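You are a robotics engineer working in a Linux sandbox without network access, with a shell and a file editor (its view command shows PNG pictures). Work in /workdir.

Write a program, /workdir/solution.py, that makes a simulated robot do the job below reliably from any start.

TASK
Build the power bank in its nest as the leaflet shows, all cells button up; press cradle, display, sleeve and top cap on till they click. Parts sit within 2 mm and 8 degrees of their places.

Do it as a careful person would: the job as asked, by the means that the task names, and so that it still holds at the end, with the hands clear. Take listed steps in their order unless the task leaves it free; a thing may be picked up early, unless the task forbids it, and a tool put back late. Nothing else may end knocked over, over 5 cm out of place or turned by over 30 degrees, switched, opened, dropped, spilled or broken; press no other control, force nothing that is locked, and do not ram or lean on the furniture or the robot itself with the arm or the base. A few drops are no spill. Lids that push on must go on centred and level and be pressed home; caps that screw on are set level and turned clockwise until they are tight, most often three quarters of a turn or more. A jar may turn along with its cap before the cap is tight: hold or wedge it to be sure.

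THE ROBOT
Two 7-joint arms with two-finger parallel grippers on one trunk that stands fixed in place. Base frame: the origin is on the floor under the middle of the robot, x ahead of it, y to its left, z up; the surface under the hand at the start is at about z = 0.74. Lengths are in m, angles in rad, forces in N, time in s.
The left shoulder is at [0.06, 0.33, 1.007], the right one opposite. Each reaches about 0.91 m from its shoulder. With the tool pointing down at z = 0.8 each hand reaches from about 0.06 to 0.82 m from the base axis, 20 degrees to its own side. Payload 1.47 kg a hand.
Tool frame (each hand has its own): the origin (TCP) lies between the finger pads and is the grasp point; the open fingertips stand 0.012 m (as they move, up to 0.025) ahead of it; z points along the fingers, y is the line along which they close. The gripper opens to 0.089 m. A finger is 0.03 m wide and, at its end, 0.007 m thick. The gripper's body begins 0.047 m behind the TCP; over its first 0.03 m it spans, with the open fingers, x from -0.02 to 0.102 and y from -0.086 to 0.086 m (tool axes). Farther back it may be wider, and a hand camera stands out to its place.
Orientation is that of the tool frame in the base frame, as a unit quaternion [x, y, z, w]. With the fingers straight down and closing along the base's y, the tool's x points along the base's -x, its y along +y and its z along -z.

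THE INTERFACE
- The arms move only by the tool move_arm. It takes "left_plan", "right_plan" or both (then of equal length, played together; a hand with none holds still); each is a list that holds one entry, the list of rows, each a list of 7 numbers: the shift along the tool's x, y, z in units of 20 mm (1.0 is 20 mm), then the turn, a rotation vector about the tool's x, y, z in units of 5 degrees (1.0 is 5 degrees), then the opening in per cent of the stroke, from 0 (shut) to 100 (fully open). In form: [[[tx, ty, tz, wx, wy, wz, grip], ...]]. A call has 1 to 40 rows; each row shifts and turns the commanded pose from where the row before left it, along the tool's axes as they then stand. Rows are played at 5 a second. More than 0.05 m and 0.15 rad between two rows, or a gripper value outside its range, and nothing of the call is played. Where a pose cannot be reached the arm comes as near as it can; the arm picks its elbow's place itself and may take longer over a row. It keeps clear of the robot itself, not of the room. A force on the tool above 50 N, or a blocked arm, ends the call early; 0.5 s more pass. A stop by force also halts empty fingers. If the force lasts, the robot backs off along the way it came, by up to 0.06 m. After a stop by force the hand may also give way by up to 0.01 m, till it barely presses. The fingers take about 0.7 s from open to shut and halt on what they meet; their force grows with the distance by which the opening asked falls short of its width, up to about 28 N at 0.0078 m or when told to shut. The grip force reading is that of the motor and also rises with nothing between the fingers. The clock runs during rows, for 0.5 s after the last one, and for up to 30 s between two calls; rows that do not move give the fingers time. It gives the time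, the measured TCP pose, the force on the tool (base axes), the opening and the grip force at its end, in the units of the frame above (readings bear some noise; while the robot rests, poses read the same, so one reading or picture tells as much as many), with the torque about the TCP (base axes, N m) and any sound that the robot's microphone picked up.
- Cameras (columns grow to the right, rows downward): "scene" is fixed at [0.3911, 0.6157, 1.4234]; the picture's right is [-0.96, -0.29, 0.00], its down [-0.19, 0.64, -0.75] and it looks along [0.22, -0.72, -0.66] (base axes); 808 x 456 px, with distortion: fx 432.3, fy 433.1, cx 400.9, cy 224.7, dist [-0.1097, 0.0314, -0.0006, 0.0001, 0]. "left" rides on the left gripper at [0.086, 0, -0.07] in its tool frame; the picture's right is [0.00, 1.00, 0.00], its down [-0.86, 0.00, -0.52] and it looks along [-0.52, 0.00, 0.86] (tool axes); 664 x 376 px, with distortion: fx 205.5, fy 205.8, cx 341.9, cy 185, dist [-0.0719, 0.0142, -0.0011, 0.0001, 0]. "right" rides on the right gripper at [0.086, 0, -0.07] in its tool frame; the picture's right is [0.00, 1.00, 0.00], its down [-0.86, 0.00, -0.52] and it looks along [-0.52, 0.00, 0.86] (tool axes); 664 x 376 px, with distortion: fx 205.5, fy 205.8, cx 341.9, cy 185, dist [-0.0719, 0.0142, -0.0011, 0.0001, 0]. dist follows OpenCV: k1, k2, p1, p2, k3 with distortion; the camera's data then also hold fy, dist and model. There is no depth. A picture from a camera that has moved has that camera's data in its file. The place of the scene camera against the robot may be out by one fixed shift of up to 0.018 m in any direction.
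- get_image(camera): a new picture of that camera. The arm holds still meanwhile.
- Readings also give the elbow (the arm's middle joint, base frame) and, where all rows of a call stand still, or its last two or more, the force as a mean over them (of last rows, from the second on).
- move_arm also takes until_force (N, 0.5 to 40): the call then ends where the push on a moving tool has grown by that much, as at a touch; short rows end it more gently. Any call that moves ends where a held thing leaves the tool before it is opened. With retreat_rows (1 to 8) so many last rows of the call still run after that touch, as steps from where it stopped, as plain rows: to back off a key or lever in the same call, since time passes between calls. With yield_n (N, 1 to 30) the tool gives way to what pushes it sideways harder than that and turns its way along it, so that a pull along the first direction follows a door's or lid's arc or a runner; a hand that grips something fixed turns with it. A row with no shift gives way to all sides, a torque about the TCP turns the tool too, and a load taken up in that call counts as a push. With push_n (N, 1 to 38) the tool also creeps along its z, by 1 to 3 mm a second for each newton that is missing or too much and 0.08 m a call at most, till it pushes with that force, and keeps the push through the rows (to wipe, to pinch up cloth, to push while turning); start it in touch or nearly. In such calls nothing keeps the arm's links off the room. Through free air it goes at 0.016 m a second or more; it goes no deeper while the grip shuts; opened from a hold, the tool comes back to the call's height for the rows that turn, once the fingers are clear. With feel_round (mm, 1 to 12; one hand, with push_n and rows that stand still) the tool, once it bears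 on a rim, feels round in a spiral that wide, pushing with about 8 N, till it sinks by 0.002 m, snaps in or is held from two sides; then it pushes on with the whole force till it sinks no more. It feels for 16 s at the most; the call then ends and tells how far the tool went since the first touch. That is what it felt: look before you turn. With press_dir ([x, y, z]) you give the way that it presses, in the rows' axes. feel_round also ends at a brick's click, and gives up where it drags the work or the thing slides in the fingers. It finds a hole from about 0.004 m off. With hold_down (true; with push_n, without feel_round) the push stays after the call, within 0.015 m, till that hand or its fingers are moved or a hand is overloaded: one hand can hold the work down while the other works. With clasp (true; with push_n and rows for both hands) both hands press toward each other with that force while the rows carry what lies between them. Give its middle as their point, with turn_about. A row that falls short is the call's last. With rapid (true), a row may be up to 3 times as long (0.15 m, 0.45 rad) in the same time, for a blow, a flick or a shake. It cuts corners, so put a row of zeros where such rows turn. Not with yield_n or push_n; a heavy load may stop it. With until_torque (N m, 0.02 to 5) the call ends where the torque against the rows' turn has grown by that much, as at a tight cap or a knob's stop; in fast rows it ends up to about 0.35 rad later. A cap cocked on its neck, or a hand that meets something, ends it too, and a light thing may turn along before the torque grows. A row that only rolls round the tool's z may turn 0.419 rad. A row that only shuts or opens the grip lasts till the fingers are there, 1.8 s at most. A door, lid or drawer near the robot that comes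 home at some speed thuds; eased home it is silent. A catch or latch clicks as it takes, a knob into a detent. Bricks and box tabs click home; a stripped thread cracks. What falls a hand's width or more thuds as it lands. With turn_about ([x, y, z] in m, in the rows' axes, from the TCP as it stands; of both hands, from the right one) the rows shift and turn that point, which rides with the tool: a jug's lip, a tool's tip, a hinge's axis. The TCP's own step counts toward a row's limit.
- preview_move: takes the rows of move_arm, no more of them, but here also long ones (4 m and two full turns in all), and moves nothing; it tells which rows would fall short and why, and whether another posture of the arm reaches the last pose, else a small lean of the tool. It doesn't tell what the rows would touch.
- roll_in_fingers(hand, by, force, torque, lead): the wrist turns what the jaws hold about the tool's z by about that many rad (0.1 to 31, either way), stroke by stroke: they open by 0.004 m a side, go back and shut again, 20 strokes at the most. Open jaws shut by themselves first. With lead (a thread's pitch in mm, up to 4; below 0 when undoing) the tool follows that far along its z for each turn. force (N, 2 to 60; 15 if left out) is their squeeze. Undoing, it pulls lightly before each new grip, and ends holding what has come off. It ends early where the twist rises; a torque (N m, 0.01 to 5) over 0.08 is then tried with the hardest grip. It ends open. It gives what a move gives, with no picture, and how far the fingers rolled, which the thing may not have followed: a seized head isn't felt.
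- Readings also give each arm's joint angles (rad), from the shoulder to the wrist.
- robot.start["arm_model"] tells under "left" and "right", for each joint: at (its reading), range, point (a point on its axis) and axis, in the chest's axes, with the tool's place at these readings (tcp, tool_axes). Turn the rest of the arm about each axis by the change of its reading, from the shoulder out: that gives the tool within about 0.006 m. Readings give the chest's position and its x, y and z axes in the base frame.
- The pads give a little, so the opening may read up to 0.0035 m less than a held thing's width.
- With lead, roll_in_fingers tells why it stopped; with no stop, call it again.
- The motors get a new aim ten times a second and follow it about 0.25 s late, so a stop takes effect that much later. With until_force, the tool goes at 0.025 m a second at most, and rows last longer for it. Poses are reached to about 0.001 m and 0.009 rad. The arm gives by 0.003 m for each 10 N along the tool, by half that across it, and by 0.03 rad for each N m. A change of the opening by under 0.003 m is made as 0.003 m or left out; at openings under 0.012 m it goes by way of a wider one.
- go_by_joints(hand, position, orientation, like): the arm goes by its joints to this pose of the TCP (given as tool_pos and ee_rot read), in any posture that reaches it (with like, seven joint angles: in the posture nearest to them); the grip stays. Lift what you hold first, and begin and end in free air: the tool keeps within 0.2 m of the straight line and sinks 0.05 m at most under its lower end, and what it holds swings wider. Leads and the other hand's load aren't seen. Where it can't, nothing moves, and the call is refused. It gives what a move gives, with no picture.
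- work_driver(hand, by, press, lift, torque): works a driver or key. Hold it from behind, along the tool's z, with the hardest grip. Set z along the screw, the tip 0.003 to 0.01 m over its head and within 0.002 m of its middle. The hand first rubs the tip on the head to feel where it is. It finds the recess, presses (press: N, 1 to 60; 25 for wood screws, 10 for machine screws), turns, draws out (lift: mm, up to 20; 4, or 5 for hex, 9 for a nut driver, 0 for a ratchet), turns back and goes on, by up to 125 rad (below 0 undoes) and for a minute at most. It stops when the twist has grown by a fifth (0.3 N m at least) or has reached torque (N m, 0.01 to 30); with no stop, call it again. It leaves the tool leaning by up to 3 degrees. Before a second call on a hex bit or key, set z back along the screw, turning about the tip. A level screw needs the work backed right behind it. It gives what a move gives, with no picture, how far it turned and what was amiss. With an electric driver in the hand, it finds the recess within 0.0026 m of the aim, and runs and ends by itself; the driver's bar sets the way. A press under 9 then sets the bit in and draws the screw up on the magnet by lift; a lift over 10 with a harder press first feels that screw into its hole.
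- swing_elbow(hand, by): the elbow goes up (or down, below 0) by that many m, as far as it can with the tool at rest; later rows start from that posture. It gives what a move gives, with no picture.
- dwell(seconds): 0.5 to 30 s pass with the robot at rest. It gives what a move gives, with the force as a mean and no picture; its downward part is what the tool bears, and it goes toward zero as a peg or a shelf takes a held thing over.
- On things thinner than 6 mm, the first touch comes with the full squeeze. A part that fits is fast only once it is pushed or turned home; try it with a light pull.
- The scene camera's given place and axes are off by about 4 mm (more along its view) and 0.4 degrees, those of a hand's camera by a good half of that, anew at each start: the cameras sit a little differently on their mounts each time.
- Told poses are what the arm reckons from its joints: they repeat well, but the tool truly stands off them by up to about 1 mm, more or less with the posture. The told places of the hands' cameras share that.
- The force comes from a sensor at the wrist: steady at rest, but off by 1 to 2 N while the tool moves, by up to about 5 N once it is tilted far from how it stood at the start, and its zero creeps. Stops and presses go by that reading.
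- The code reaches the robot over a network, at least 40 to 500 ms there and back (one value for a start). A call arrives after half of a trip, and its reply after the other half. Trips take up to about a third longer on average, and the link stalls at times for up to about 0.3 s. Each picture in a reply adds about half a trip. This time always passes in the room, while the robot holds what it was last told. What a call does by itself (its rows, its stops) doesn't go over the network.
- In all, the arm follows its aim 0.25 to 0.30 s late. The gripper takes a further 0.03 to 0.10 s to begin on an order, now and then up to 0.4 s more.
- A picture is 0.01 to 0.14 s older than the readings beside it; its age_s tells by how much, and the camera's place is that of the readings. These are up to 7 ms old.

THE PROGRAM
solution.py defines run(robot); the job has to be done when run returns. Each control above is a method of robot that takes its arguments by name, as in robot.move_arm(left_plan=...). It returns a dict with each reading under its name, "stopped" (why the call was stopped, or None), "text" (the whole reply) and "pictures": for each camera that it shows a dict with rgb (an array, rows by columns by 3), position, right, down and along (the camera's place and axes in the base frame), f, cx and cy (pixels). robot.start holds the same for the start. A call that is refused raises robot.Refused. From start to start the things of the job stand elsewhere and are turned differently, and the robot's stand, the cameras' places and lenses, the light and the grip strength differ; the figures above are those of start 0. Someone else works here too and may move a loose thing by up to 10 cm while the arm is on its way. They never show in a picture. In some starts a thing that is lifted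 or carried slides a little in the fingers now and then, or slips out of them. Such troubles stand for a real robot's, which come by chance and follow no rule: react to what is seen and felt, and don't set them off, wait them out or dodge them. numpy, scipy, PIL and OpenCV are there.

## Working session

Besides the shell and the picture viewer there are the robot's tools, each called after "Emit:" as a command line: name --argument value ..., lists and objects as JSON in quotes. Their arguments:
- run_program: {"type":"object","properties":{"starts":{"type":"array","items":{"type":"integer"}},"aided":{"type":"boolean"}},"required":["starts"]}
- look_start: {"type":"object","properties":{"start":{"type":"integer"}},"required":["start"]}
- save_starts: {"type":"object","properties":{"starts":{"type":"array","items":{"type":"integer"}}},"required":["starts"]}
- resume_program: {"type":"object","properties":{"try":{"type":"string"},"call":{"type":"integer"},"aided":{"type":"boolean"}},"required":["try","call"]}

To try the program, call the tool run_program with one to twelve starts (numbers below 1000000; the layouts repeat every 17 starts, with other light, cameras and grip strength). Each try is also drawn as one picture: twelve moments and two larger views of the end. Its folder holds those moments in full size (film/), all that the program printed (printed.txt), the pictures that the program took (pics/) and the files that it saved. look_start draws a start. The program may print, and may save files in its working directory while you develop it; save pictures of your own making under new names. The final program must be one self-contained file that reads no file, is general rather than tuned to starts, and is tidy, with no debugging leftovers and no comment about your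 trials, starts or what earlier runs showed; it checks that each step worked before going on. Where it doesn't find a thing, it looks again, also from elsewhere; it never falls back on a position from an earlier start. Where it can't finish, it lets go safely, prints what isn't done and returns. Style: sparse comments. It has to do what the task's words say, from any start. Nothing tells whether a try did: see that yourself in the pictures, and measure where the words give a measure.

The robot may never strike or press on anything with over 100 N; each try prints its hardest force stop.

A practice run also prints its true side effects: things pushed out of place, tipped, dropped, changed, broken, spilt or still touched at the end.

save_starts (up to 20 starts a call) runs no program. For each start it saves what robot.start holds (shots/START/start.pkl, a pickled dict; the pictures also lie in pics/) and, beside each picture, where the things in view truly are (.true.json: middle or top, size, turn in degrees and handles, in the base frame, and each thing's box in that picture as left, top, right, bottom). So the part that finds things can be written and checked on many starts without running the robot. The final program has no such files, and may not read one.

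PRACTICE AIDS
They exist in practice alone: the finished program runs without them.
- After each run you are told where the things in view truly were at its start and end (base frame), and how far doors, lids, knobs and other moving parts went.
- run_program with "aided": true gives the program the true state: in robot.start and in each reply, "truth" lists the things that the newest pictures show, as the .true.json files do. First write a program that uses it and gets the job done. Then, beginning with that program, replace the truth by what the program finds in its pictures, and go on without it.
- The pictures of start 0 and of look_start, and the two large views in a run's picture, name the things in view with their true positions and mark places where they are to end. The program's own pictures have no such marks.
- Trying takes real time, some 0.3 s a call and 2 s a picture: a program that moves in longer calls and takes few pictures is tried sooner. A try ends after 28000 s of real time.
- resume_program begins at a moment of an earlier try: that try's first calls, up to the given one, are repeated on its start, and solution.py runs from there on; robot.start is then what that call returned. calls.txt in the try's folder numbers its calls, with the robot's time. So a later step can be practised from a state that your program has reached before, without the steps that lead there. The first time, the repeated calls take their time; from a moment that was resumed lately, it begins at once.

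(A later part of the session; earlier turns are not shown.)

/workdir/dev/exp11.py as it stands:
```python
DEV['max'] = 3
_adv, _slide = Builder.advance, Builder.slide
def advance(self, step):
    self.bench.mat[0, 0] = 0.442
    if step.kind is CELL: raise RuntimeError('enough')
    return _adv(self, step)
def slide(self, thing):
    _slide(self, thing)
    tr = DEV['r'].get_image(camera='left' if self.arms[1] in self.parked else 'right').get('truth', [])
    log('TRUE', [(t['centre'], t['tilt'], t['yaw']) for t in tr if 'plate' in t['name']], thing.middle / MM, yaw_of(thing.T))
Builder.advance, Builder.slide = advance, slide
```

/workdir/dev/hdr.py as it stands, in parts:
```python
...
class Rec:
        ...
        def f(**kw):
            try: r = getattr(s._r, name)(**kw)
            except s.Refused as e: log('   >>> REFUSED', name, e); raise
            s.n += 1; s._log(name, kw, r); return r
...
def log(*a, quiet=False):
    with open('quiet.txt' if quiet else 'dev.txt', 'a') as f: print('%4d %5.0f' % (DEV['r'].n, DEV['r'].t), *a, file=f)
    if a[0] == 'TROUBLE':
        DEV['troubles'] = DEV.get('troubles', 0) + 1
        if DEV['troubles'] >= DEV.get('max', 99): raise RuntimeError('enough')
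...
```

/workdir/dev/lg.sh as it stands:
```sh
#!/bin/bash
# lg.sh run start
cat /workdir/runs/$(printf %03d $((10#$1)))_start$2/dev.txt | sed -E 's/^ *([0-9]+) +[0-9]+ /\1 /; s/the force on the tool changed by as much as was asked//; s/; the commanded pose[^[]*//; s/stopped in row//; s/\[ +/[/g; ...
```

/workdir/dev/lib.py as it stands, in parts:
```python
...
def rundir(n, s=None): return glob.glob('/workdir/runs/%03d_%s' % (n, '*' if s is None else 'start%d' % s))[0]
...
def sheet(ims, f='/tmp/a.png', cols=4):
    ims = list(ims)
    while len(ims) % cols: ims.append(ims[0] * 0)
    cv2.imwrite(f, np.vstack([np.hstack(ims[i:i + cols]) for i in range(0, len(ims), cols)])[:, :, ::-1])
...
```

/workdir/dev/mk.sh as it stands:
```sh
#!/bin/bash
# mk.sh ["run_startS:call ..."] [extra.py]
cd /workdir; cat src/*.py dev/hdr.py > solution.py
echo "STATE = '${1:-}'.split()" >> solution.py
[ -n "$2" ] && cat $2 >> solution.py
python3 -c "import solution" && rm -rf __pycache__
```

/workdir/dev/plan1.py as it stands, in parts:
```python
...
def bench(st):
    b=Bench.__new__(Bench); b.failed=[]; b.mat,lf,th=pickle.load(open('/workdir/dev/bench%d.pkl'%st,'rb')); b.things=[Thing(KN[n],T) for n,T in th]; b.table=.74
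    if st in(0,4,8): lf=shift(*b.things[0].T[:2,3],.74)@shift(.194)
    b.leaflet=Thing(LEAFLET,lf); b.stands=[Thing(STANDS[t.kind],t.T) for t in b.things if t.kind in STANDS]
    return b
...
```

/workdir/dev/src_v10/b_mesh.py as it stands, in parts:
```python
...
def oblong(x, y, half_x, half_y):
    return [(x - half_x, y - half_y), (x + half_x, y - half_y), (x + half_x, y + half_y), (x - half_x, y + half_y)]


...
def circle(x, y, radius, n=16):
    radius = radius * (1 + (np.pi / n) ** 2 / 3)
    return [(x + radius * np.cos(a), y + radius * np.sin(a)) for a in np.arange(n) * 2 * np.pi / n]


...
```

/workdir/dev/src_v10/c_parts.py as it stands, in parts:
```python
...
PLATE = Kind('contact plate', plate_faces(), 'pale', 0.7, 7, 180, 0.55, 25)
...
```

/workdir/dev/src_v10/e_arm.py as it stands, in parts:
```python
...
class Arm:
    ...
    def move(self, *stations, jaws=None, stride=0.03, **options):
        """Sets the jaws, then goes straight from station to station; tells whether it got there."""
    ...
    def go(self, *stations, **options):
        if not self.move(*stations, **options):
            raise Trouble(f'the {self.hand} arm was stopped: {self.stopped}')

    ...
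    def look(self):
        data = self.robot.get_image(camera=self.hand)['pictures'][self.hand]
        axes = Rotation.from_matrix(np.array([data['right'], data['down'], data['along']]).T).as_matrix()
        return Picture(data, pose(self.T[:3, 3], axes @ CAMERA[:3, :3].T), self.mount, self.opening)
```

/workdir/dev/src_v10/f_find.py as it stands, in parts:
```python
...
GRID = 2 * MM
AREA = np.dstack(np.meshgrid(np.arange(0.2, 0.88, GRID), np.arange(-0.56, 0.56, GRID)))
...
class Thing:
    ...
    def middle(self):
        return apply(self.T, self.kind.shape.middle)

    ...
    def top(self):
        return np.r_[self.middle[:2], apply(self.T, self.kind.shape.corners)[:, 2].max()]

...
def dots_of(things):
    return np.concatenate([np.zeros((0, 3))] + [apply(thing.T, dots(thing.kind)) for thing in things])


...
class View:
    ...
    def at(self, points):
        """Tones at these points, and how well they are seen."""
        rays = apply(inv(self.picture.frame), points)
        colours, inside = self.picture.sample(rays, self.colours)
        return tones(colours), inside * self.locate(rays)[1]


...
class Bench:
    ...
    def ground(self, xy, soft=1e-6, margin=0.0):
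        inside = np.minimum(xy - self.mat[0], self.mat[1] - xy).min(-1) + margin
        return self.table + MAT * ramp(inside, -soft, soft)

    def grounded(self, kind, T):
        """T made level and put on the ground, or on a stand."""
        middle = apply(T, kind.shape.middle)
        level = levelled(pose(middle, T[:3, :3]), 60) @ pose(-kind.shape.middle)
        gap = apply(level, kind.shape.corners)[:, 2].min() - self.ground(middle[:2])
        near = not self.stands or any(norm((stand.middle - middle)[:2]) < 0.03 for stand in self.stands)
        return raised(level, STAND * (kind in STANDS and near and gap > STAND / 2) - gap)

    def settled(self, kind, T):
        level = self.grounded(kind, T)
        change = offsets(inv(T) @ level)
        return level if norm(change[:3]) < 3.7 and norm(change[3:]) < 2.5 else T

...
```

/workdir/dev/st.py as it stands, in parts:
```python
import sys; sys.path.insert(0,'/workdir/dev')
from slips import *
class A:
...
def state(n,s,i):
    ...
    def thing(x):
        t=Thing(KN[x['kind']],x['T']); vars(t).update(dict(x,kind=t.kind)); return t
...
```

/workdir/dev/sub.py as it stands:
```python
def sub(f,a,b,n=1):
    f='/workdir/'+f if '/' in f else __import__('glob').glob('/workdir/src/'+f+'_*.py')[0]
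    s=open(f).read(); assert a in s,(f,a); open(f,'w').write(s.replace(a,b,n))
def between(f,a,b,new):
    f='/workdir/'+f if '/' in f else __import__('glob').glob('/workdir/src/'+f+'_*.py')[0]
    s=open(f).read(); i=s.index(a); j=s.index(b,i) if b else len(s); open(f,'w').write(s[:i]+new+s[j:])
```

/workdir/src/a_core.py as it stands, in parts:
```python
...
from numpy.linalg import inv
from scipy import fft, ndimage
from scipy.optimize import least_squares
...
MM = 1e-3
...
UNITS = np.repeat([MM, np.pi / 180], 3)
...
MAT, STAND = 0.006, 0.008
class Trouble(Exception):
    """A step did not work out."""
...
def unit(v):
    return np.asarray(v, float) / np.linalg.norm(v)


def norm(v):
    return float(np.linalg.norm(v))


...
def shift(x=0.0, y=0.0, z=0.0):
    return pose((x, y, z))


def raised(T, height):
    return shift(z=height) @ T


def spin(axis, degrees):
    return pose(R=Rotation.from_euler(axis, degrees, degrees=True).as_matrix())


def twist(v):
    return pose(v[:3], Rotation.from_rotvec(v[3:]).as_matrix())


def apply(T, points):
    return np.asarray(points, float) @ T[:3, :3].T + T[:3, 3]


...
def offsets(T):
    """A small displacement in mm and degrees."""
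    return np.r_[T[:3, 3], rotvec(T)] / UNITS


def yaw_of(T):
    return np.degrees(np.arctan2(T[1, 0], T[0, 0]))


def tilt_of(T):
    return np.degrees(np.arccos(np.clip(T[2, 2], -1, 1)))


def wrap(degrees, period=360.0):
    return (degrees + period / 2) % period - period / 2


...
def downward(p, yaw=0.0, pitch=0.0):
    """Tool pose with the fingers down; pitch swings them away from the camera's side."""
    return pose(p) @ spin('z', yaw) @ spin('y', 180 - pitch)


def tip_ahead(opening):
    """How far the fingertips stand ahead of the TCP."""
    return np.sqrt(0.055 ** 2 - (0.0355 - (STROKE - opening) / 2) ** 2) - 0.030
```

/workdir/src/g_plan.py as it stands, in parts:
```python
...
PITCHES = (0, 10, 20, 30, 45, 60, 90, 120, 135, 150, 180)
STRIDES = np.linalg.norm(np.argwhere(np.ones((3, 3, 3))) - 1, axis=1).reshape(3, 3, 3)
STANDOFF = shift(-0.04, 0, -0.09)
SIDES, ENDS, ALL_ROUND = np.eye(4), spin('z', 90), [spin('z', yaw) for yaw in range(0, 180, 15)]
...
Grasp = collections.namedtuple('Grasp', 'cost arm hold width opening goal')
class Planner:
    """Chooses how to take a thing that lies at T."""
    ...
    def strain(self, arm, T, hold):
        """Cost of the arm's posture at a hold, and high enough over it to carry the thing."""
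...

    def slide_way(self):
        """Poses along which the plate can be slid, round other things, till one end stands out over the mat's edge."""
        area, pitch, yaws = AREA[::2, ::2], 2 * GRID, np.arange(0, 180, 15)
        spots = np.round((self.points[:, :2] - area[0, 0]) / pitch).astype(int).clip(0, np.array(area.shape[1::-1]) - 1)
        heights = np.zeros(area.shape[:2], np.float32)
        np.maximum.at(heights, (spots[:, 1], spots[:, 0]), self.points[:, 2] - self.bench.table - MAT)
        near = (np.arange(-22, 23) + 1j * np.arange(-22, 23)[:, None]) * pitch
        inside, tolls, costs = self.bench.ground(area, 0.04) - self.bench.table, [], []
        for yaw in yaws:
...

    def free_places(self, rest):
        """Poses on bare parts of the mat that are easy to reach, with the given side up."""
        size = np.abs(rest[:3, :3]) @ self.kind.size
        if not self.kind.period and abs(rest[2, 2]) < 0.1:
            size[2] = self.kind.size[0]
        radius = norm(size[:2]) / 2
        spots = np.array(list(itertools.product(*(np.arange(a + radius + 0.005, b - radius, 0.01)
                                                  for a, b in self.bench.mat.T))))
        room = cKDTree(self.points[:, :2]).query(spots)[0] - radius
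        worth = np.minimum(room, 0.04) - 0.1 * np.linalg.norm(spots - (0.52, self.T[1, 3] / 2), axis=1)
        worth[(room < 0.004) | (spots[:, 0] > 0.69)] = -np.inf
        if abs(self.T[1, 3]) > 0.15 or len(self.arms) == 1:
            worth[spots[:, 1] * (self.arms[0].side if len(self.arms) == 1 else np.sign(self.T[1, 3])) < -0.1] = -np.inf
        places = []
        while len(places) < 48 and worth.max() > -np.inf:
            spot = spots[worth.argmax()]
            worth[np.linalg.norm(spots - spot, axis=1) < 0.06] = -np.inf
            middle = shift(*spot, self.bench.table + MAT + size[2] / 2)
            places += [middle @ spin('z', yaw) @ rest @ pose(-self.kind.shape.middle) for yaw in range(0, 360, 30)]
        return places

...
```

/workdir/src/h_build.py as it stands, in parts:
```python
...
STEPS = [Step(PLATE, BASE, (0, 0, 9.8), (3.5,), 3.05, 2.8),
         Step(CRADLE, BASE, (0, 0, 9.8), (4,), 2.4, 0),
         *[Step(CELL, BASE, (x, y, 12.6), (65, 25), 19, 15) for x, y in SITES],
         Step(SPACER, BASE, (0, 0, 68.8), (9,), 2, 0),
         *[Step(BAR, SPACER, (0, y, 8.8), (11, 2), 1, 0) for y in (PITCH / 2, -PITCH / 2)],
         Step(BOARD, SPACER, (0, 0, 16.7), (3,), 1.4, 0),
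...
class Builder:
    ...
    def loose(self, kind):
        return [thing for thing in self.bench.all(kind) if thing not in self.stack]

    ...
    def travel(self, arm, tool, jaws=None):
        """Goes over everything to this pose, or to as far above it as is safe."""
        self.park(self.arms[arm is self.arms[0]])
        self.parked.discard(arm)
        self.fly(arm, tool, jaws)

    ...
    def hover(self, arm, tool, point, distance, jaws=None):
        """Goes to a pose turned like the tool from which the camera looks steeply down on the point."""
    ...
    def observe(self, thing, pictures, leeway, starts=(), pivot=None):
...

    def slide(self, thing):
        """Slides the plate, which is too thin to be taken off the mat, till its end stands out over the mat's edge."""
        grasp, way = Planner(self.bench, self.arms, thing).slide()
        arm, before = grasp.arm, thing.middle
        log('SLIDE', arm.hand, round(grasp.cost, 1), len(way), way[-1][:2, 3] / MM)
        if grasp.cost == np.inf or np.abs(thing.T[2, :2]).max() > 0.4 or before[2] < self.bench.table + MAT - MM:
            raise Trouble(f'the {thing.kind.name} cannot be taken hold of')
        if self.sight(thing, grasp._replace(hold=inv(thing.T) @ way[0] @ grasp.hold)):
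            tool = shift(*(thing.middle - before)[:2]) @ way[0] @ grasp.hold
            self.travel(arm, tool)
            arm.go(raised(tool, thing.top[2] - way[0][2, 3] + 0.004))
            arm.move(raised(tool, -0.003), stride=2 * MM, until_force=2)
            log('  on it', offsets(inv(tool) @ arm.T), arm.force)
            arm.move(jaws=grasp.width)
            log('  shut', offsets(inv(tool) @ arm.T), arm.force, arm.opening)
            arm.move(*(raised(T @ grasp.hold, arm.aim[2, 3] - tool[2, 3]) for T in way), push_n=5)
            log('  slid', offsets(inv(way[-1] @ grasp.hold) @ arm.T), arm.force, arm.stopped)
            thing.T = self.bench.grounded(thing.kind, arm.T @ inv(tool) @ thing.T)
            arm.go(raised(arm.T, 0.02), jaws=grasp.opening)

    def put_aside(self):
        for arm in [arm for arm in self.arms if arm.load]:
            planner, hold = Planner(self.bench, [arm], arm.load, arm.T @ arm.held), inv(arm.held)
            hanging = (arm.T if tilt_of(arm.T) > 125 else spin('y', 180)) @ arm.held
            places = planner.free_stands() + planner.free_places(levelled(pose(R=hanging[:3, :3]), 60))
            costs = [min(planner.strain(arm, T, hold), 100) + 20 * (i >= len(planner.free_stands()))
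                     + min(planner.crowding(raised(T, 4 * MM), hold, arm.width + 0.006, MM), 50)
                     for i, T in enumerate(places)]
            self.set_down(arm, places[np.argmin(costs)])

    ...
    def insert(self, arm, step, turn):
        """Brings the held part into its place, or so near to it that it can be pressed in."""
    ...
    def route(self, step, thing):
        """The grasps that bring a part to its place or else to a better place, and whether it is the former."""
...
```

```bash
cd /workdir; python3 - <<'E'
import sys; sys.path.insert(0,'/workdir/dev')
from sub import *
sub('a','from scipy import fft, ndimage','from scipy import fft')
between('g','STRIDES =','STANDOFF','HEADINGS = np.array([(1, 0), (2, 1), (1, 1), (1, 2), (0, 1), (-1, 2), (-1, 1), (-2, 1)])\n')
between('g','    def slide_way(self):','    def free_places','''    def slide_costs(self, area, pitch):
        """For each heading and spot, the cost of sliding the plate from there, lengthwise or by turns and round other
        things, till one end stands out over the mat's near edge."""
        spots = np.round((self.points[:, :2] - area[0, 0]) / pitch).astype(int).clip(0, np.array(area.shape[1::-1]) - 1)
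        heights = np.zeros(area.shape[:2])
        np.maximum.at(heights, (spots[:, 1], spots[:, 0]), self.points[:, 2] - self.bench.table - MAT)
        near = (np.arange(-26, 27) + 1j * np.arange(-26, 27)[:, None]) * pitch

        def hits(heading, *boxes):
            local = near / complex(*unit(heading))
            return sum(cv2.filter2D(1.0 * (heights > z), -1, 1.0 * (abs(local.real) < x) * (abs(local.imag) < y))
                       for x, y, z in np.multiply(boxes, MM))

        off = self.bench.ground(area, margin=-3 * MM) == self.bench.table
        tolls = np.array([1 + 200 * off + 4 * hits(heading, (45, 23, 1), (80, 22, 33), (80, 70, 70)) for heading in HEADINGS])
        costs = np.full(tolls.shape, 1e6)
        goals = ~off & (area[..., 0] < self.bench.mat[0, 0] + 3 * MM + pitch)
        costs[0, goals] = (10 * tolls[0] + hits((1, 0), (55, 45, 1), (70, 70, 30)))[goals]
        for _ in range(120):
            slid = [norm(heading) * toll + np.minimum(np.roll(cost, heading, (1, 0)), np.roll(cost, -heading, (1, 0)))
                    for heading, toll, cost in zip(HEADINGS, tolls, costs)]
            costs = np.min([costs, slid, 6 * tolls + np.minimum(np.roll(costs, 1, 0), np.roll(costs, -1, 0))], 0)
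        return costs, tolls

    def slide(self):
        """A hold on the plate by its outer pads, with the goal of the next stroke: a slide or an overdone turn."""
        area, pitch, start = AREA[::2, ::2], 2 * GRID, self.bench.grounded(PLATE, self.T)
        costs, tolls = self.slide_costs(area, pitch)
        errors = wrap(np.degrees(np.arctan2(*HEADINGS.T[::-1])) - yaw_of(start), 180)
        k, spot = np.abs(errors).argmin(), np.round((start[:2, 3] - area[0, 0]) / pitch).astype(int)
        strokes = [(costs[j, spot[1], spot[0]] + 6 * tolls[k, spot[1], spot[0]] * (j != k),
                    spin('z', np.clip(2.2 * errors[j], -40, 40)))
                   for j in (np.arange(-1, 2) + k) % len(HEADINGS) if abs(errors[j]) > 6]
        for side in (-1, 1):
            x, y = (spot + side * np.outer(np.arange(1, 13 / norm(HEADINGS[k])), HEADINGS[k]).astype(int)).T
            worth = costs[k, y, x] + 0.95 * norm(HEADINGS[k]) * np.cumsum(tolls[k, y, x])
            strokes += [(cost, shift((end - start[:2, 3]) @ start[:2, 0])) for cost, end in zip(worth, area[y, x])]
        goal = start @ min(strokes, key=lambda stroke: stroke[0])[1]
        holds = [downward((0, 0, 1.55 * MM + tip_ahead(0.07)), yaw) for yaw in (90, 270)]
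        return min((Grasp(self.strain(arm, start, hold) + self.strain(arm, goal, hold), arm, hold, 0.07, 0.07, goal)
                    for arm in self.arms for hold in holds), key=lambda grasp: grasp.cost)

''')
between('h','    def slide(self, thing):','    def put_aside','''    def slide(self, thing):
        """The plate is too thin to be taken off the mat. This brings it one stroke nearer to the mat's edge."""
        grasp, start = Planner(self.bench, self.arms, thing).slide(), self.bench.grounded(PLATE, thing.T)
        arm, tool, stroke = grasp.arm, start @ grasp.hold, offsets(inv(start) @ grasp.goal) * UNITS
        log('SLIDE', arm.hand, round(grasp.cost, 1), start[:2, 3] / MM, round(yaw_of(start)), stroke / UNITS)
        if grasp.cost == np.inf or tilt_of(thing.T) > 25 or start[2, 3] < self.bench.table + MAT / 2:
            raise Trouble(f'the {PLATE.name} cannot be taken hold of')
        self.travel(arm, tool, grasp.opening)
        arm.go(raised(tool, thing.top[2] - start[2, 3] + 0.003))
        arm.move(raised(tool, -0.003), stride=2 * MM, until_force=2)
        log('  on it', offsets(inv(tool) @ arm.T), arm.force)
        arm.move(grasp.goal @ inv(start) @ arm.aim, stride=0.003, push_n=2)
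        log('  slid', offsets(inv(grasp.goal @ grasp.hold) @ arm.T), arm.force, arm.stopped)
        arm.go(raised(arm.T, 0.02))
        self.hover(arm, tool, grasp.goal[:3, 3], 0.12)
        starts = [start @ twist(share * stroke) for share in np.linspace(1, 0, 7)]
        match = self.observe(thing, [arm.look()], (4, 4, 0.5, 2, 2, 8), starts)
        log('  then', round(float(match.score), 2), offsets(inv(start) @ match.T))
        if match.score < PLATE.good:
            raise Trouble(f'the {PLATE.name} is not where it was slid to')
        thing.T = self.bench.settled(PLATE, match.T)

''')
E
cat > /tmp/g.py <<'E'
import sys; sys.path.insert(0,'/workdir/dev')
from st import *
rng=np.random.default_rng(int(sys.argv[1]) if sys.argv[1:] else 0); ims=[]
for n,s,st in [(33,82,94)]+[(46,s,44) for s in (105,108,110,111,113,114,115)]:
    st=st if n==33 else min(int(f.split('state')[-1][:-4]) for f in glob.glob(rundir(n,s)+'/state*'))
    B=state(n,s,st); t,=B.loose(PLATE)
    if n!=33:
        pts=dots_of([o for o in B.bench.things+B.bench.stands if o is not t])
        for _ in range(3000):
            T=shift(*(t.middle[:2]+(.04,-.05)+rng.normal(0,.04,2)),B.bench.table+MAT)@spin('z',-90+rng.normal(0,30))
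            q=np.abs(apply(inv(T),pts))
            if not ((q[:,0]<.04)&(q[:,1]<.02)).any() and T[0,3]>B.bench.mat[0,0]+.005: break
        t.T=T
    t0=time.time(); W=[t.T]; g=[]
    for i in range(20):
        P=Planner(B.bench,B.arms,t); G=P.slide(); S=B.bench.grounded(PLATE,t.T); o=offsets(inv(S)@G.goal)
        if o[0]: o[0]-=np.sign(o[0])*min(abs(o[0]),1.5)
        t.T=S@twist(o*UNITS*(1,1,1,1,1,.42)); W.append(t.T)
        if t.T[0,3]<B.bench.mat[0,0]+.025:
            g,d=B.route(STEPS[0],t)
            if g: break
    print(s,len(W),round(time.time()-t0,1),[tuple(int(v) for v in (*(T[:2,3]/MM),yaw_of(T))) for T in W])
    print('   ',d,[(x.arm.hand,round(x.cost,1),x.hold[:3,3]/MM) for x in g])
    im=np.full((400,300,3),255,np.uint8); px=lambda p:np.round((np.asarray(p)[...,:2]-(.36,W[0][1,3]-.2))*1000).astype(np.int32)
    cv2.rectangle(im,tuple(px(B.bench.mat[0]).tolist()),tuple(px(B.bench.mat[1]).tolist()),(200,240,200),-1)
    for p in P.points: cv2.circle(im,tuple(px(p).tolist()),1,(0,0,0) if p[2]>.78 else (130,130,130),-1)
    for i,T in enumerate(W): cv2.polylines(im,[px(apply(T,np.c_[oblong(0,0,39.5,19.2),np.zeros(4)]*MM))],True,(255,0,0) if i==0 else (0,0,255),1)
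    ims.append(cv2.resize(im,None,fx=.75,fy=.75,interpolation=cv2.INTER_AREA))
sheet(ims)
E
python3 /tmp/g.py
```

```text
82 19 8.6 [(527, 62, -93), (527, 62, -109), (513, 23, -109), (498, -16, -109), (487, -47, -109), (487, -47, -116), (487, -47, -99), (487, -47, -90), (487, -47, -73), (483, -32, -73), (481, -25, -73), (481, -25, -64), (481, -25, -47), (477, -20, -47), (477, -20, -30), (477, -20, -13), (477, -20, -25), (477, -20, -8), (453, -17, -8)]
    False [('left', np.float64(8.8), array([-28.136,   0.   ,  22.358]))]
105 21 18.7 [(576, 101, -55), (567, 113, -55), (567, 113, -62), (567, 113, -46), (565, 115, -46), (565, 115, -29), (570, 112, -29), (570, 112, -43), (570, 112, -60), (559, 133, -60), (559, 133, -46), (559, 133, -29), (530, 149, -29), (530, 149, -12), (488, 159, -12), (470, 163, -12), (461, 165, -12), (461, 165, -25), (454, 168, -25), (454, 168, -42), (454, 168, -59)]
    False []
108 8 14.0 [(483, 125, -48), (478, 131, -48), (478, 131, -31), (457, 144, -31), (457, 144, -15), (457, 144, -25), (457, 144, -8), (449, 145, -8)]
    False [('left', np.float64(10.3), array([-24.283,   0.   ,  23.542]))]
110 21 7.0 [(585, 76, -108), (598, 116, -108), (603, 131, -108), (603, 131, -125), (603, 131, -134), (606, 135, -134), (606, 135, -151), (614, 139, -151), (609, 136, -151), (614, 139, -151), (609, 136, -151), (614, 139, -151), (609, 136, -151), (614, 139, -151), (609, 136, -151), (614, 139, -151), (609, 136, -151), (614, 139, -151), (609, 136, -151), (614, 139, -151), (609, 136, -151)]
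    False []
111 9 5.1 [(481, 7, -90), (481, 7, -107), (481, 7, -124), (481, 7, -134), (478, 3, -134), (476, 1, -134), (476, 1, -150), (476, 1, -167), (450, -3, -167)]
    False [('right', np.float64(12.5), array([36.25 ,  0.   , 22.301]))]
113 21 6.6 [(539, 67, -90), (539, 90, -90), (539, 89, -90), (539, 90, -90), (539, 89, -90), (539, 90, -90), (539, 89, -90), (539, 90, -90), (539, 89, -90), (539, 90, -90), (539, 89, -90), (539, 90, -90), (539, 89, -90), (539, 90, -90), (539, 89, -90), (539, 90, -90), (539, 89, -90), (539, 90, -90), (539, 89, -90), (539, 90, -90), (539, 89, -90)]
    False []
114 7 19.0 [(458, 85, -70), (458, 85, -63), (458, 85, -47), (457, 87, -47), (457, 87, -30), (449, 91, -30), (449, 91, -13)]
    False [('left', np.float64(11.8), array([-36.25 ,   0.   ,  22.301]))]
115 17 9.0 [(590, 27, -105), (590, 27, -115), (590, 27, -98), (595, 57, -98), (594, 53, -98), (594, 53, -90), (594, 53, -73), (586, 84, -73), (586, 84, -64), (586, 84, -47), (576, 94, -47), (576, 94, -30), (576, 94, -13), (576, 94, -25), (576, 94, -8), (530, 101, -8), (498, 106, -8)]
    False [('left', np.float64(8.5), array([-28.136,   0.   ,  22.358]))]
```

```bash
cd /workdir; python3 - <<'E'
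import sys; sys.path.insert(0,'/workdir/dev')
from sub import *
between('g','    def slide_costs(self','    def free_places','''    def slide_way(self):
        """Ends of the straight legs on which the plate can be slid lengthwise, round other things, till it stands
        out over the mat's near edge."""
        area, pitch = AREA[::2, ::2], 2 * GRID
        spots = np.round((self.points[:, :2] - area[0, 0]) / pitch).astype(int).clip(0, np.array(area.shape[1::-1]) - 1)
        heights = np.zeros(area.shape[:2])
        np.maximum.at(heights, (spots[:, 1], spots[:, 0]), self.points[:, 2] - self.bench.table - MAT)
        near = (np.arange(-26, 27) + 1j * np.arange(-26, 27)[:, None]) * pitch

        def hits(heading, *boxes):
            local = near / complex(*unit(heading))
            return sum(cv2.filter2D(1.0 * (heights > z), -1, 1.0 * (abs(local.real) < x) * (abs(local.imag) < y))
                       for x, y, z in np.multiply(boxes, MM))

        off = self.bench.ground(area, margin=-3 * MM) == self.bench.table
        tolls = np.array([1 + 200 * off + hits(heading, (46, 24, 1), (80, 22, 33), (80, 70, 70)) for heading in HEADINGS])
        goals, costs = ~off & (area[..., 0] < self.bench.mat[0, 0] + 3 * MM + pitch), np.full(tolls.shape, 1e6)
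        costs[0, goals] = (10 * tolls[0] + hits((1, 0), (55, 45, 1), (70, 70, 30)))[goals]
        for _ in range(120):
            slid = [[norm(step) * toll + np.roll(cost, -side * step, (1, 0)) for step, toll, cost in zip(HEADINGS, tolls, costs)]
                    for side in (-1, 1)]
            options = np.array([costs, *slid, *(6 * tolls + np.roll(costs, -side, 0) for side in (-1, 1))])
            costs = options.min(0)
        yaws, way = np.degrees(np.arctan2(*HEADINGS.T[::-1])), {}
        k, spot = np.abs(wrap(yaws - yaw_of(self.T), 180)).argmin(), np.round((self.T[:2, 3] - area[0, 0]) / pitch).astype(int)
        turns = 0
        for _ in range(120):
            option = 1 + options[1:, k, spot[1], spot[0]].argmin()
            if options[option, k, spot[1], spot[0]] > costs[k, spot[1], spot[0]] + 1e-3:
                break
            if option > 2:
                k, turns = (k + 2 * option - 7) % len(HEADINGS), turns + 1
            else:
                spot += (2 * option - 3) * HEADINGS[k]
                way[turns] = shift(*area[spot[1], spot[0]]) @ spin('z', yaws[k])
        way[turns] = shift(*area[spot[1], spot[0]]) @ spin('z', yaws[k])
        return list(way.values())

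''')
between('h','    def slide(self, thing):','    def put_aside','''    def nudge(self, thing, stroke):
        """Drags the plate along or round by its outer pads, and looks how far it has followed."""
        start, planner = self.bench.grounded(PLATE, thing.T), Planner(self.bench, self.arms, thing)
        places = [start @ twist(share * stroke * UNITS) for share in np.linspace(1, 0, 7)]
        holds = [downward((0, 0, 1.55 * MM + tip_ahead(0.07)), yaw) for yaw in (90, 270)]
        arm, hold = min(itertools.product(self.arms, holds), key=lambda choice: (choice[0] in self.parked)
                        + sum(planner.strain(choice[0], T, choice[1]) for T in places[::6]))
        tool = start @ hold
        log('NUDGE', arm.hand, start[:2, 3] / MM, round(yaw_of(start)), stroke)
        self.travel(arm, tool, 0.07)
        arm.go(raised(tool, thing.top[2] - start[2, 3] + 0.003))
        arm.move(raised(tool, -0.003), stride=2 * MM, until_force=2)
        log('  on it', offsets(inv(tool) @ arm.T), arm.force)
        arm.move(places[0] @ inv(start) @ arm.aim, stride=0.003, push_n=2)
        log('  slid', offsets(inv(places[0] @ hold) @ arm.T), arm.force, arm.stopped)
        arm.go(raised(arm.T, 0.02))
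        self.hover(arm, tool, places[2][:3, 3], 0.12)
        match = self.observe(thing, [arm.look()], (4, 4, 0.5, 2, 2, 8), places)
        log('  then', round(float(match.score), 2), offsets(inv(start) @ match.T))
        if match.score < PLATE.good:
            raise Trouble(f'the {PLATE.name} is not where it was slid to')
        thing.T = self.bench.settled(PLATE, match.T)

    def slide(self, thing):
        """The plate is too thin to be taken off the mat, so it is slid till one end stands out over the mat's edge."""
        if tilt_of(thing.T) > 25 or thing.middle[2] < self.bench.table + MAT:
            raise Trouble(f'the {PLATE.name} cannot be taken hold of')
        for goal in Planner(self.bench, self.arms, thing).slide_way():
            log('SLIDE TO', goal[:2, 3] / MM, round(yaw_of(goal)))
            for _ in range(10):
                turn = wrap(yaw_of(goal) - yaw_of(thing.T), 180)
                way = (goal - thing.T)[:2, 3] @ goal[:2, 0] * np.sign(goal[:, 0] @ thing.T[:, 0]) / MM
                if abs(turn) > 6:
                    self.nudge(thing, np.r_[0, 0, 0, 0, 0, np.clip(2.2 * turn, -40, 40)])
                elif abs(way) > 3:
                    self.nudge(thing, np.r_[np.clip(way + np.sign(way), -50, 50), 0, 0, 0, 0, 0])
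                else:
                    break

''')
sub('/tmp/g.py'.replace('/tmp/','../tmp/'),'''    for i in range(20):
        P=Planner(B.bench,B.arms,t); G=P.slide(); S=B.bench.grounded(PLATE,t.T); o=offsets(inv(S)@G.goal)
        if o[0]: o[0]-=np.sign(o[0])*min(abs(o[0]),1.5)
        t.T=S@twist(o*UNITS*(1,1,1,1,1,.42)); W.append(t.T)
        if t.T[0,3]<B.bench.mat[0,0]+.025:
            g,d=B.route(STEPS[0],t)
            if g: break
''','''    def nudge(t,o):
        S=B.bench.grounded(PLATE,t.T)
        if o[0]: o[0]-=np.sign(o[0])*min(abs(o[0]),1.5)
        t.T=S@twist(o*UNITS*(1,1,1,1,1,.42)); W.append(t.T)
    B.nudge=nudge
    for i in range(2):
        B.slide(t); g,d=B.route(STEPS[0],t)
        if g: break
''')
E
python3 /tmp/g.py 2>&1 | grep -v "^SLIDE"
```

```text
82 11 1.2 [(527, 62, -93), (527, 62, -109), (527, 62, -116), (506, 19, -116), (485, -24, -116), (477, -40, -116), (477, -40, -132), (477, -40, -149), (477, -40, -166), (477, -40, -178), (452, -40, -178)]
    True [('right', np.float64(8.6), array([32.   ,  0.   , 22.327]))]
Traceback (most recent call last):
  File "/tmp/g.py", line 27, in <module>
    for p in P.points: cv2.circle(im,tuple(px(p).tolist()),1,(0,0,0) if p[2]>.78 else (130,130,130),-1)
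             ^
NameError: name 'P' is not defined. Did you mean: 'UP'?
```

```bash
cd /workdir; sed -i 's/for p in P.points/for p in Planner(B.bench,B.arms,t).points/' /tmp/g.py; python3 /tmp/g.py 2>&1 | grep -v "^SLIDE" | cut -c1-330;  dev/mk.sh "033_start82:94" dev/exp11.py
```

```text
82 11 1.2 [(527, 62, -93), (527, 62, -109), (527, 62, -116), (506, 19, -116), (485, -24, -116), (477, -40, -116), (477, -40, -132), (477, -40, -149), (477, -40, -166), (477, -40, -178), (452, -40, -178)]
    True [('right', np.float64(8.6), array([32.   ,  0.   , 22.327]))]
105 11 3.6 [(576, 101, -55), (576, 101, -62), (564, 123, -62), (564, 123, -46), (556, 132, -46), (556, 132, -29), (525, 149, -29), (525, 149, -12), (525, 149, 0), (477, 150, 0), (448, 151, 0)]
    True [('left', np.float64(10.2), array([-20.221,   0.   ,  23.54 ]))]
108 7 1.7 [(483, 125, -48), (477, 132, -48), (477, 132, -31), (454, 147, -31), (454, 147, -15), (454, 147, -1), (448, 147, -1)]
    False [('left', np.float64(8.9), array([-24.072,   0.   ,  22.345]))]
110 15 0.9 [(585, 76, -108), (585, 76, -115), (588, 83, -115), (588, 83, -99), (588, 83, -90), (589, 131, -90), (589, 131, -73), (589, 131, -57), (589, 131, -45), (572, 148, -45), (572, 148, -29), (572, 148, -12), (572, 148, 0), (524, 148, 0), (496, 149, 0)]
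    True [('left', np.float64(8.4), array([-32.   ,   0.   ,  22.327]))]
111 9 2.3 [(481, 7, -90), (481, 7, -107), (481, 7, -115), (477, 0, -115), (477, 0, -132), (477, 0, -149), (477, 0, -166), (477, 0, -178), (448, 0, -178)]
    False [('right', np.float64(9.3), array([32.095,  0.   , 21.775]))]
113 12 1.7 [(539, 67, -90), (539, 107, -90), (539, 107, -73), (539, 107, -64), (524, 139, -64), (524, 139, -47), (516, 148, -47), (516, 148, -30), (516, 148, -13), (516, 148, -1), (468, 148, -1), (448, 149, -1)]
    False [('left', np.float64(6.8), array([-24.072,   0.   ,  22.345]))]
114 8 1.6 [(458, 85, -70), (458, 85, -53), (458, 85, -45), (456, 87, -45), (456, 87, -28), (448, 92, -28), (448, 92, -12), (448, 92, 0)]
    False [('left', np.float64(7.0), array([-24.072,   0.   ,  22.345]))]
115 13 1.0 [(590, 27, -105), (590, 27, -91), (591, 63, -91), (591, 63, -74), (591, 63, -64), (579, 87, -64), (579, 87, -47), (572, 95, -47), (572, 95, -30), (572, 95, -13), (572, 95, -1), (523, 96, -1), (496, 97, -1)]
    True [('left', np.float64(8.8), array([-32.   ,   0.   ,  22.327]))]
```

View /tmp/a.png

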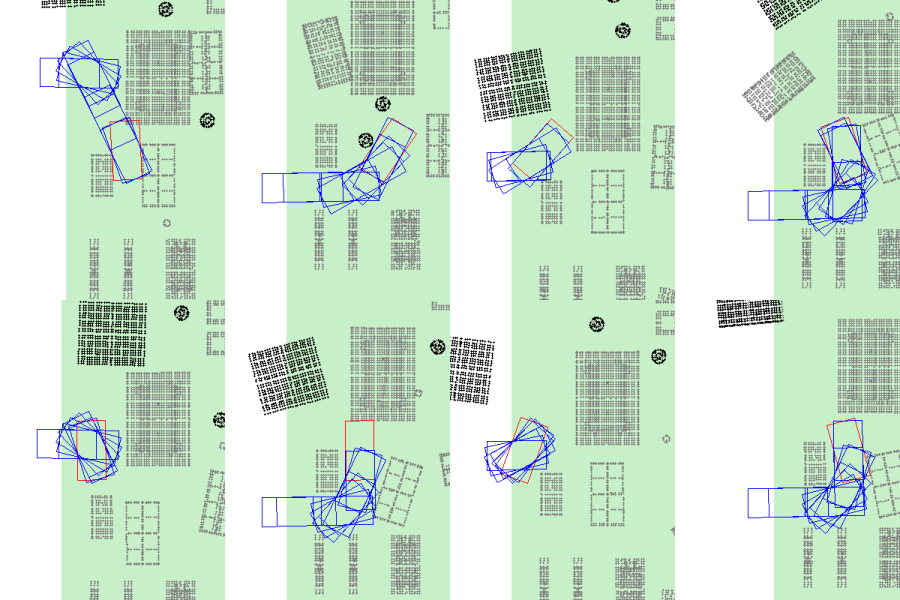

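Emit:
resume_program --try "033_start82" --call 94 --aided true

```text
start 82: the program ran to its end; ended at 633 s after 260 calls; force stops 0; side effects: none; picture: runs/052_start82/film.png
truly, at the start (base frame, m): contact plate middle [0.495, 0.095, 0.755], turned -90.0 degrees; lithium cell middle [0.734, 0.079, 0.778], turned -127.0 degrees; lithium cell middle [0.725, -0.051, 0.778], turned 130.0 degrees; lithium cell middle [0.58, -0.126, 0.778], turned 54.0 degrees; lithium cell middle [0.7, -0.343, 0.778], turned -163.0 degrees; lithium cell middle [0.622, -0.258, 0.778], turned -154.0 degrees; lithium cell middle [0.718, -0.104, 0.778], turned 72.0 degrees; lithium cell middle [0.636, 0.022, 0.778], turned -157.0 degrees; lithium cell middle [0.754, -0.324, 0.772], turned 111.0 degrees; cell spacer middle [0.634, -0.055, 0.756], turned 89.0 degrees; contact bar middle [0.485, 0.22, 0.758], turned -90.0 degrees; contact bar middle [0.53, 0.22, 0.758], turned -90.0 degrees; charging board middle [0.6, 0.22, 0.76], turned -90.0 degrees; power button cap middle [0.581, 0.159, 0.751], turned -46.0 degrees; cell cradle middle [0.57, 0.095, 0.76], turned -90.0 degrees; charge display middle [0.579, 0.302, 0.751], turned -42.0 degrees
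truly, at the end (base frame, m): contact plate middle [0.57, -0.035, 0.757], turned 90.0 degrees; lithium cell middle [0.734, 0.079, 0.778], turned -127.0 degrees; lithium cell middle [0.725, -0.051, 0.778], turned 130.0 degrees; lithium cell middle [0.58, -0.126, 0.778], turned 54.0 degrees; lithium cell middle [0.7, -0.343, 0.778], turned -163.0 degrees; lithium cell middle [0.718, -0.104, 0.778], turned 72.0 degrees; lithium cell middle [0.636, 0.022, 0.778], turned -157.0 degrees; cell spacer middle [0.634, -0.055, 0.756], turned 89.0 degrees; contact bar middle [0.485, 0.22, 0.758], turned -90.0 degrees; contact bar middle [0.53, 0.22, 0.758], turned -90.0 degrees; charging board middle [0.6, 0.22, 0.76], turned -90.0 degrees; power button cap middle [0.581, 0.159, 0.751], turned -46.0 degrees; cell cradle middle [0.57, -0.035, 0.77], turned -90.0 degrees; charge display middle [0.579, 0.302, 0.751], turned -42.0 degrees; metal sleeve middle [0.455, -0.175, 0.769], turned 88.0 degrees
the contact plate slipped out of the fingers; looking again
stopped: RuntimeError('enough')
not done: cell, cell, cell, cell, cell, cell, cell, cell, spacer, contact bar, contact bar, charging board, display, button, sleeve, top cap
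```

```bash
cd /workdir; W=170 dev/lg.sh 52 82 | grep -v "^ \|^$"
```

```text
94 == STEP 0 contact plate cpu 0
94 SLIDE TO [476. -40.] 63
94 NUDGE left [527.67 62.6] -93 [0. 0. 0. 0. 0. -40.]
98 on it [-0.07 -0.39 -4.15 0. -0. 0.1] [0. 0.6 0.8]
99 slid [-0.1 -0.03 -2.85 0.15 0.06 -0.04] [-0.1 0.8 2.1] 
104 then 0.72 [1.2 1.48 0.97 -1.1 -0.46 -20.67]
104 NUDGE left [529.12 61.33] -114 [50. 0. 0. 0. 0. 0.]
108 on it [0.28 0.13 -4.25 0.02 0.11 0.12] [-0.3 -0.1 1.1]
109 slid [-0.04 -0.99 -1.85 0.25 0.06 -0.01] [-0.2 1.8 2.9] 
114 then 0.7 [27.4 -2.16 0.53 3.31 0.95 0.6]
114 NUDGE left [515.99 37.14] -113 [50. 0. 0. 0. 0. 0.]
117 on it [-0.06 -0.47 -3.75 0.02 0.11 0.25] [-0.5 0.3 0.3]
118 slid [-0.03 -1.1 -3.95 0.16 0.2 0.25] [-0.2 1. 2.5] 
123 then 0.7 [45.91 -1.61 0.54 0.31 1.57 -2.57]
123 NUDGE left [496.42 -4.48] -116 [41.9 0. 0. 0. 0. 0.]
126 on it [0.51 -0.32 -3.75 0.14 0.09 -0.21] [-0.7 0. 0.5]
127 slid [0.19 -0.55 -0.25 0.25 0.06 -0.1] [0.5 1.4 2.7] 
132 then 0.71 [19.18 0.12 0.08 0.12 0.75 0.05]
132 NUDGE left [488.18 -21.82] -116 [22.7 0. 0. 0. 0. 0.]
135 on it [0.43 0.11 -0.05 0.03 0.11 -0.04] [-0.3 0. 0.5]
136 slid [0.19 -0.95 -0.65 0.25 0.06 -0.04] [0.1 1.6 2.9] 
141 then 0.71 [19.36 -0.19 0.05 0.06 1.44 0.08]
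141 SLIDE TO [448. -40.] 0
141 NUDGE left [479.6 -39.23] -116 [0. 0. 0. 0. 0. -40.]
144 on it [-0.43 -0.26 0.05 -0.03 -0.11 0.04] [-0.1 -0.2 0.5]
145 slid [0.26 -0.13 -0.15 0.23 -0.28 -0.11] [-0.9 0.1 2.4] 
150 then 0.7 [-1. -0.02 0.02 0.01 1.51 -13.43]
150 NUDGE left [479.99 -38.36] -129 [0. 0. 0. 0. 0. -40.]
153 on it [-0.16 0.07 -0.25 0.04 0.11 -0.04] [-0.1 -0.2 0.3]
154 slid [-0.02 -0.14 -0.35 0.34 -0.13 0.24] [0.5 0.6 2.7] 
159 then 0.7 [-0.7 -0.09 -0.03 -0.15 1.12 -11.54]
159 NUDGE left [480.34 -37.79] -141 [0. 0. 0. 0. 0. -40.]
162 on it [-0.1 -0.31 -0.05 -0. 0. -0.02] [0. 0.3 0.7]
163 slid [0.42 -0.08 -0.05 0.08 -0.08 -0.1] [0. -1. 1.9] 
168 then 0.68 [-1.2 -0.97 -0.13 -0.02 -0.07 -10.04]
168 NUDGE left [480.66 -36.27] -151 [0. 0. 0. 0. 0. -40.]
171 on it [-0.43 0.03 0.05 -0.06 -0.1 -0.21] [-0.3 0.2 0.3]
172 slid [-0.25 0.08 0.05 -0.03 -0.32 -0.07] [0.4 0.2 1.9] 
177 then 0.66 [-0.26 -0.32 -0.11 -0.2 -0.19 -9.76]
177 NUDGE left [480.74 -35.87] -160 [0. 0. 0. 0. 0. -40.]
180 on it [-0.48 0.27 -0.25 0.03 -0.16 0.08] [-0.2 0.1 0.7]
181 slid [0.14 -0.03 -0.15 0.09 0.07 0.23] [0.2 -0.3 2.3] 
186 then 0.66 [-0.29 -0.52 -0.16 0.05 -0.37 -8.19]
186 NUDGE left [480.84 -35.28] -169 [0. 0. 0. 0. 0. -25.14]
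189 on it [0.18 -0.24 0.05 0.02 -0.16 -0.02] [-0.3 0.3 0.7]
190 slid [0.13 -0.42 -0.35 0.18 0.14 -0.22] [0.7 -0.4 2.2] 
195 then 0.67 [-0.25 -0.71 -0.2 0.04 -0.1 -7.76]
195 NUDGE left [480.95 -34.54] -176 [33.95 0. 0. 0. 0. 0.]
198 on it [-0.25 0.32 0.25 0. -0. 0.01] [0.3 0. 0.8]
199 slid [-0.22 -1.17 -1.25 0.32 0.01 -0.07] [0.4 0.6 4.3] 
204 then 0.63 [26.85 0.06 -0.14 0. -0.52 0.26]
204 NUDGE left [454.17 -36.31] -176 [7.17 0. 0. 0. 0. 0.]
207 on it [0.18 0.27 -0.15 -0.16 -0.01 0.2] [-0.1 -0.2 0.6]
208 slid [-0.04 -0.71 -0.15 0.08 0.08 0.2] [1.5 0.5 2.7] 
213 then 0.63 [6.17 -0.01 -0.13 0.1 -0.42 -0.]
214 TRUE [([0.447, -0.037, 0.747], 0, -176.0)] [448.03 -36.72 748.03] -176.07901553221822
214 == STEP 0 contact plate cpu 13
214 grasp left STAGE 9.0 [28.14 0. 22.36] 10 38
219 sight contact plate 0.66 [0.29 0.28 0.23 1.01 0.25 -0.32] [447.75 -36.99 748.26] 1.0 2
221 last look 0.72 [-0.08 0.42 0.07 0.04 0.3 0.18]
223 gripped 38.4 [0.54 -0.24 0.16] [-0.6 0.1 0.4]
226 >>> heard: thud
226 TROUBLE the contact plate slipped out of the fingers
258 HUNT contact plate True 0.7 [474.3 -0.8 748.34] 1 [474.19 -0.64 748.03] 0.0
266 HUNT cradle True 0.66 [588.41 91.29 759.94] 180 [588.42 91.19 760.28] 0.0
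266 == STEP 0 contact plate cpu 51
266 SLIDE TO [448. 0.] 0
266 NUDGE left [474.19 -0.64] 156 [0. 0. 0. 0. 0. 40.]
270 on it [0.01 -0.14 -0.15 0.16 -0.03 0.04] [0.3 0.2 0.4]
271 slid [0.32 -0.14 -0.35 0.07 0.09 -0.15] [0.3 -0.2 2.8] 
276 then 0.66 [0.39 -0.1 -0.06 0.26 -0.28 15.44]
276 NUDGE left [473.89 -0.38] 172 [0. 0. 0. 0. 0. 18.59]
279 on it [0.12 -0.05 -0.05 0.16 -0.01 0.31] [0.4 0.2 0.8]
280 slid [0.05 -0.12 -0.35 0.07 0.09 -0.16] [1. 0.3 2.] 
285 then 0.68 [0.02 -0.04 -0.04 0.13 -0.25 7.14]
285 NUDGE left [473.89 -0.34] 179 [26.89 0. 0. 0. 0. 0.]
288 on it [-0.03 -0.03 0.05 0. -0. -0.01] [0.3 -0.2 0.7]
289 slid [0.29 -0.02 -0.85 0.32 -0. -0.01] [2.1 0.1 2.7] 
294 then 0.67 [24.96 0.97 -0.15 0.55 -0.14 0.08]
295 TRUE [([0.448, -0.001, 0.747], 0, 179.0)] [448.91 -0.72 748.03] 178.7713115286613
295 == STEP 0 contact plate cpu 57
295 grasp left STAGE 7.3 [24.07 0. 22.35] 10 38
300 sight contact plate 0.67 [0.12 -0.2 -0.13 0.77 0.31 0.1] [448.79 -0.49 747.91] 0.8 2
302 last look 0.74 [0.14 0.07 0.18 0.03 0.44 0.]
305 gripped 38.4 [0.31 0.17 -0.04] [0.1 0. 0.4]
310 in hand contact plate [0.7 0.68 0.68 0.66 0.65 0.63 0.62 0.6] [0.09 0.03 -0.12 0.06 0.63 0.07]
312 set down [-0.01 0.13 -0.37] [-0.2 0.3 0.5]
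313 == STEP 0 contact plate cpu 59
313 grasp left direct 1.7 [-0. 0. 22.23] 0 38
315 sight contact plate 0.8 [0.69 -0.2 0.13 0. 0. -0.] [495.57 96.66 756.16] 0.0 1
317 last look 0.76 [-0.71 0.2 0.18 -0. 0.02 0.05]
320 gripped 38.4 [-0.03 -0.04 0.01] [0.2 0.1 0.1]
323 in hand contact plate [0.65 0.63 0.62 0.6 0.59 0.57 -0.61 -0.64] [0.58 -0.02 0.02 0.44 -0.04 -0.01]
323 track base 0.78 [0.42 0.68 0.38 -0.07] [0.42 0.68 -0.07]
325 in hand contact plate [0.7 0.67 0.67 0.65 0.64 0.62 -0.54 -0.72] [0.08 0.02 -0.05 0.19 -0.33 0.03]
326 lower [-0.38 0.43 2.53] [0.1 0.1 0.]
329 track base 0.77 [1.37 -0.77 -0.01 -0.16] [1.8 -0.08 -0.23]
329 inspect contact plate 0.77 [-0.82 0.1 -0.02 0.58 -0.94 -0.13] 0.72
329 == STEP 1 cradle cpu 61
329 grasp left direct 1.1 [-0. 0. 39.72] 0 42
332 sight cradle 0.65 [-0.25 -0.25 -0.06 -0. 0. 0.08] [588.69 90.94 760.22] 0.0 1
334 last look 0.68 [-0.11 -0.14 0.27 -0.12 0.01 -0.02]
339 gripped 42.4 [0.14 0.27 0.3] [0.2 0.1 0.3]
342 in hand cradle [0.68 0.65 0.65 0.63 0.62 0.6 0.59 0.57] [-0.04 -0.01 0.07 0.24 0.21 -0.07]
342 track base 0.74 [-1.82 1.05 0.07 0.04] [-0.02 0.97 -0.19]
344 in hand cradle [0.67 0.65 0.64 0.62 0.62 0.59 0.58 0.44] [0.09 -0.02 0.01 0.03 0.05 0.01]
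345 lower [-0.21 -0.61 1.32] [0.2 0.1 0.9]
346 push [571.22 -35.41 4.12] 0.2 [-1.1 0.8 5.4] 0 
347 push [571.02 -35.41 4.02] 0.1 [-0.6 0.7 10.5] 0 
348 push [571.22 -35.41 3.92] 0.3 [0.5 -0.3 14.7] 0 
349 push [571.22 -35.51 3.82] 0.1 [-1. 1.1 19.1] 0 
350 >>> heard: snap
350 push [570.82 -35.11 2.52] 0.3 [-2.2 1.1 23.] 1 
352 == STEP 2 cell cpu 64
352 Traceback (most recent call last):
RuntimeError: enough
354 END cpu 64
```

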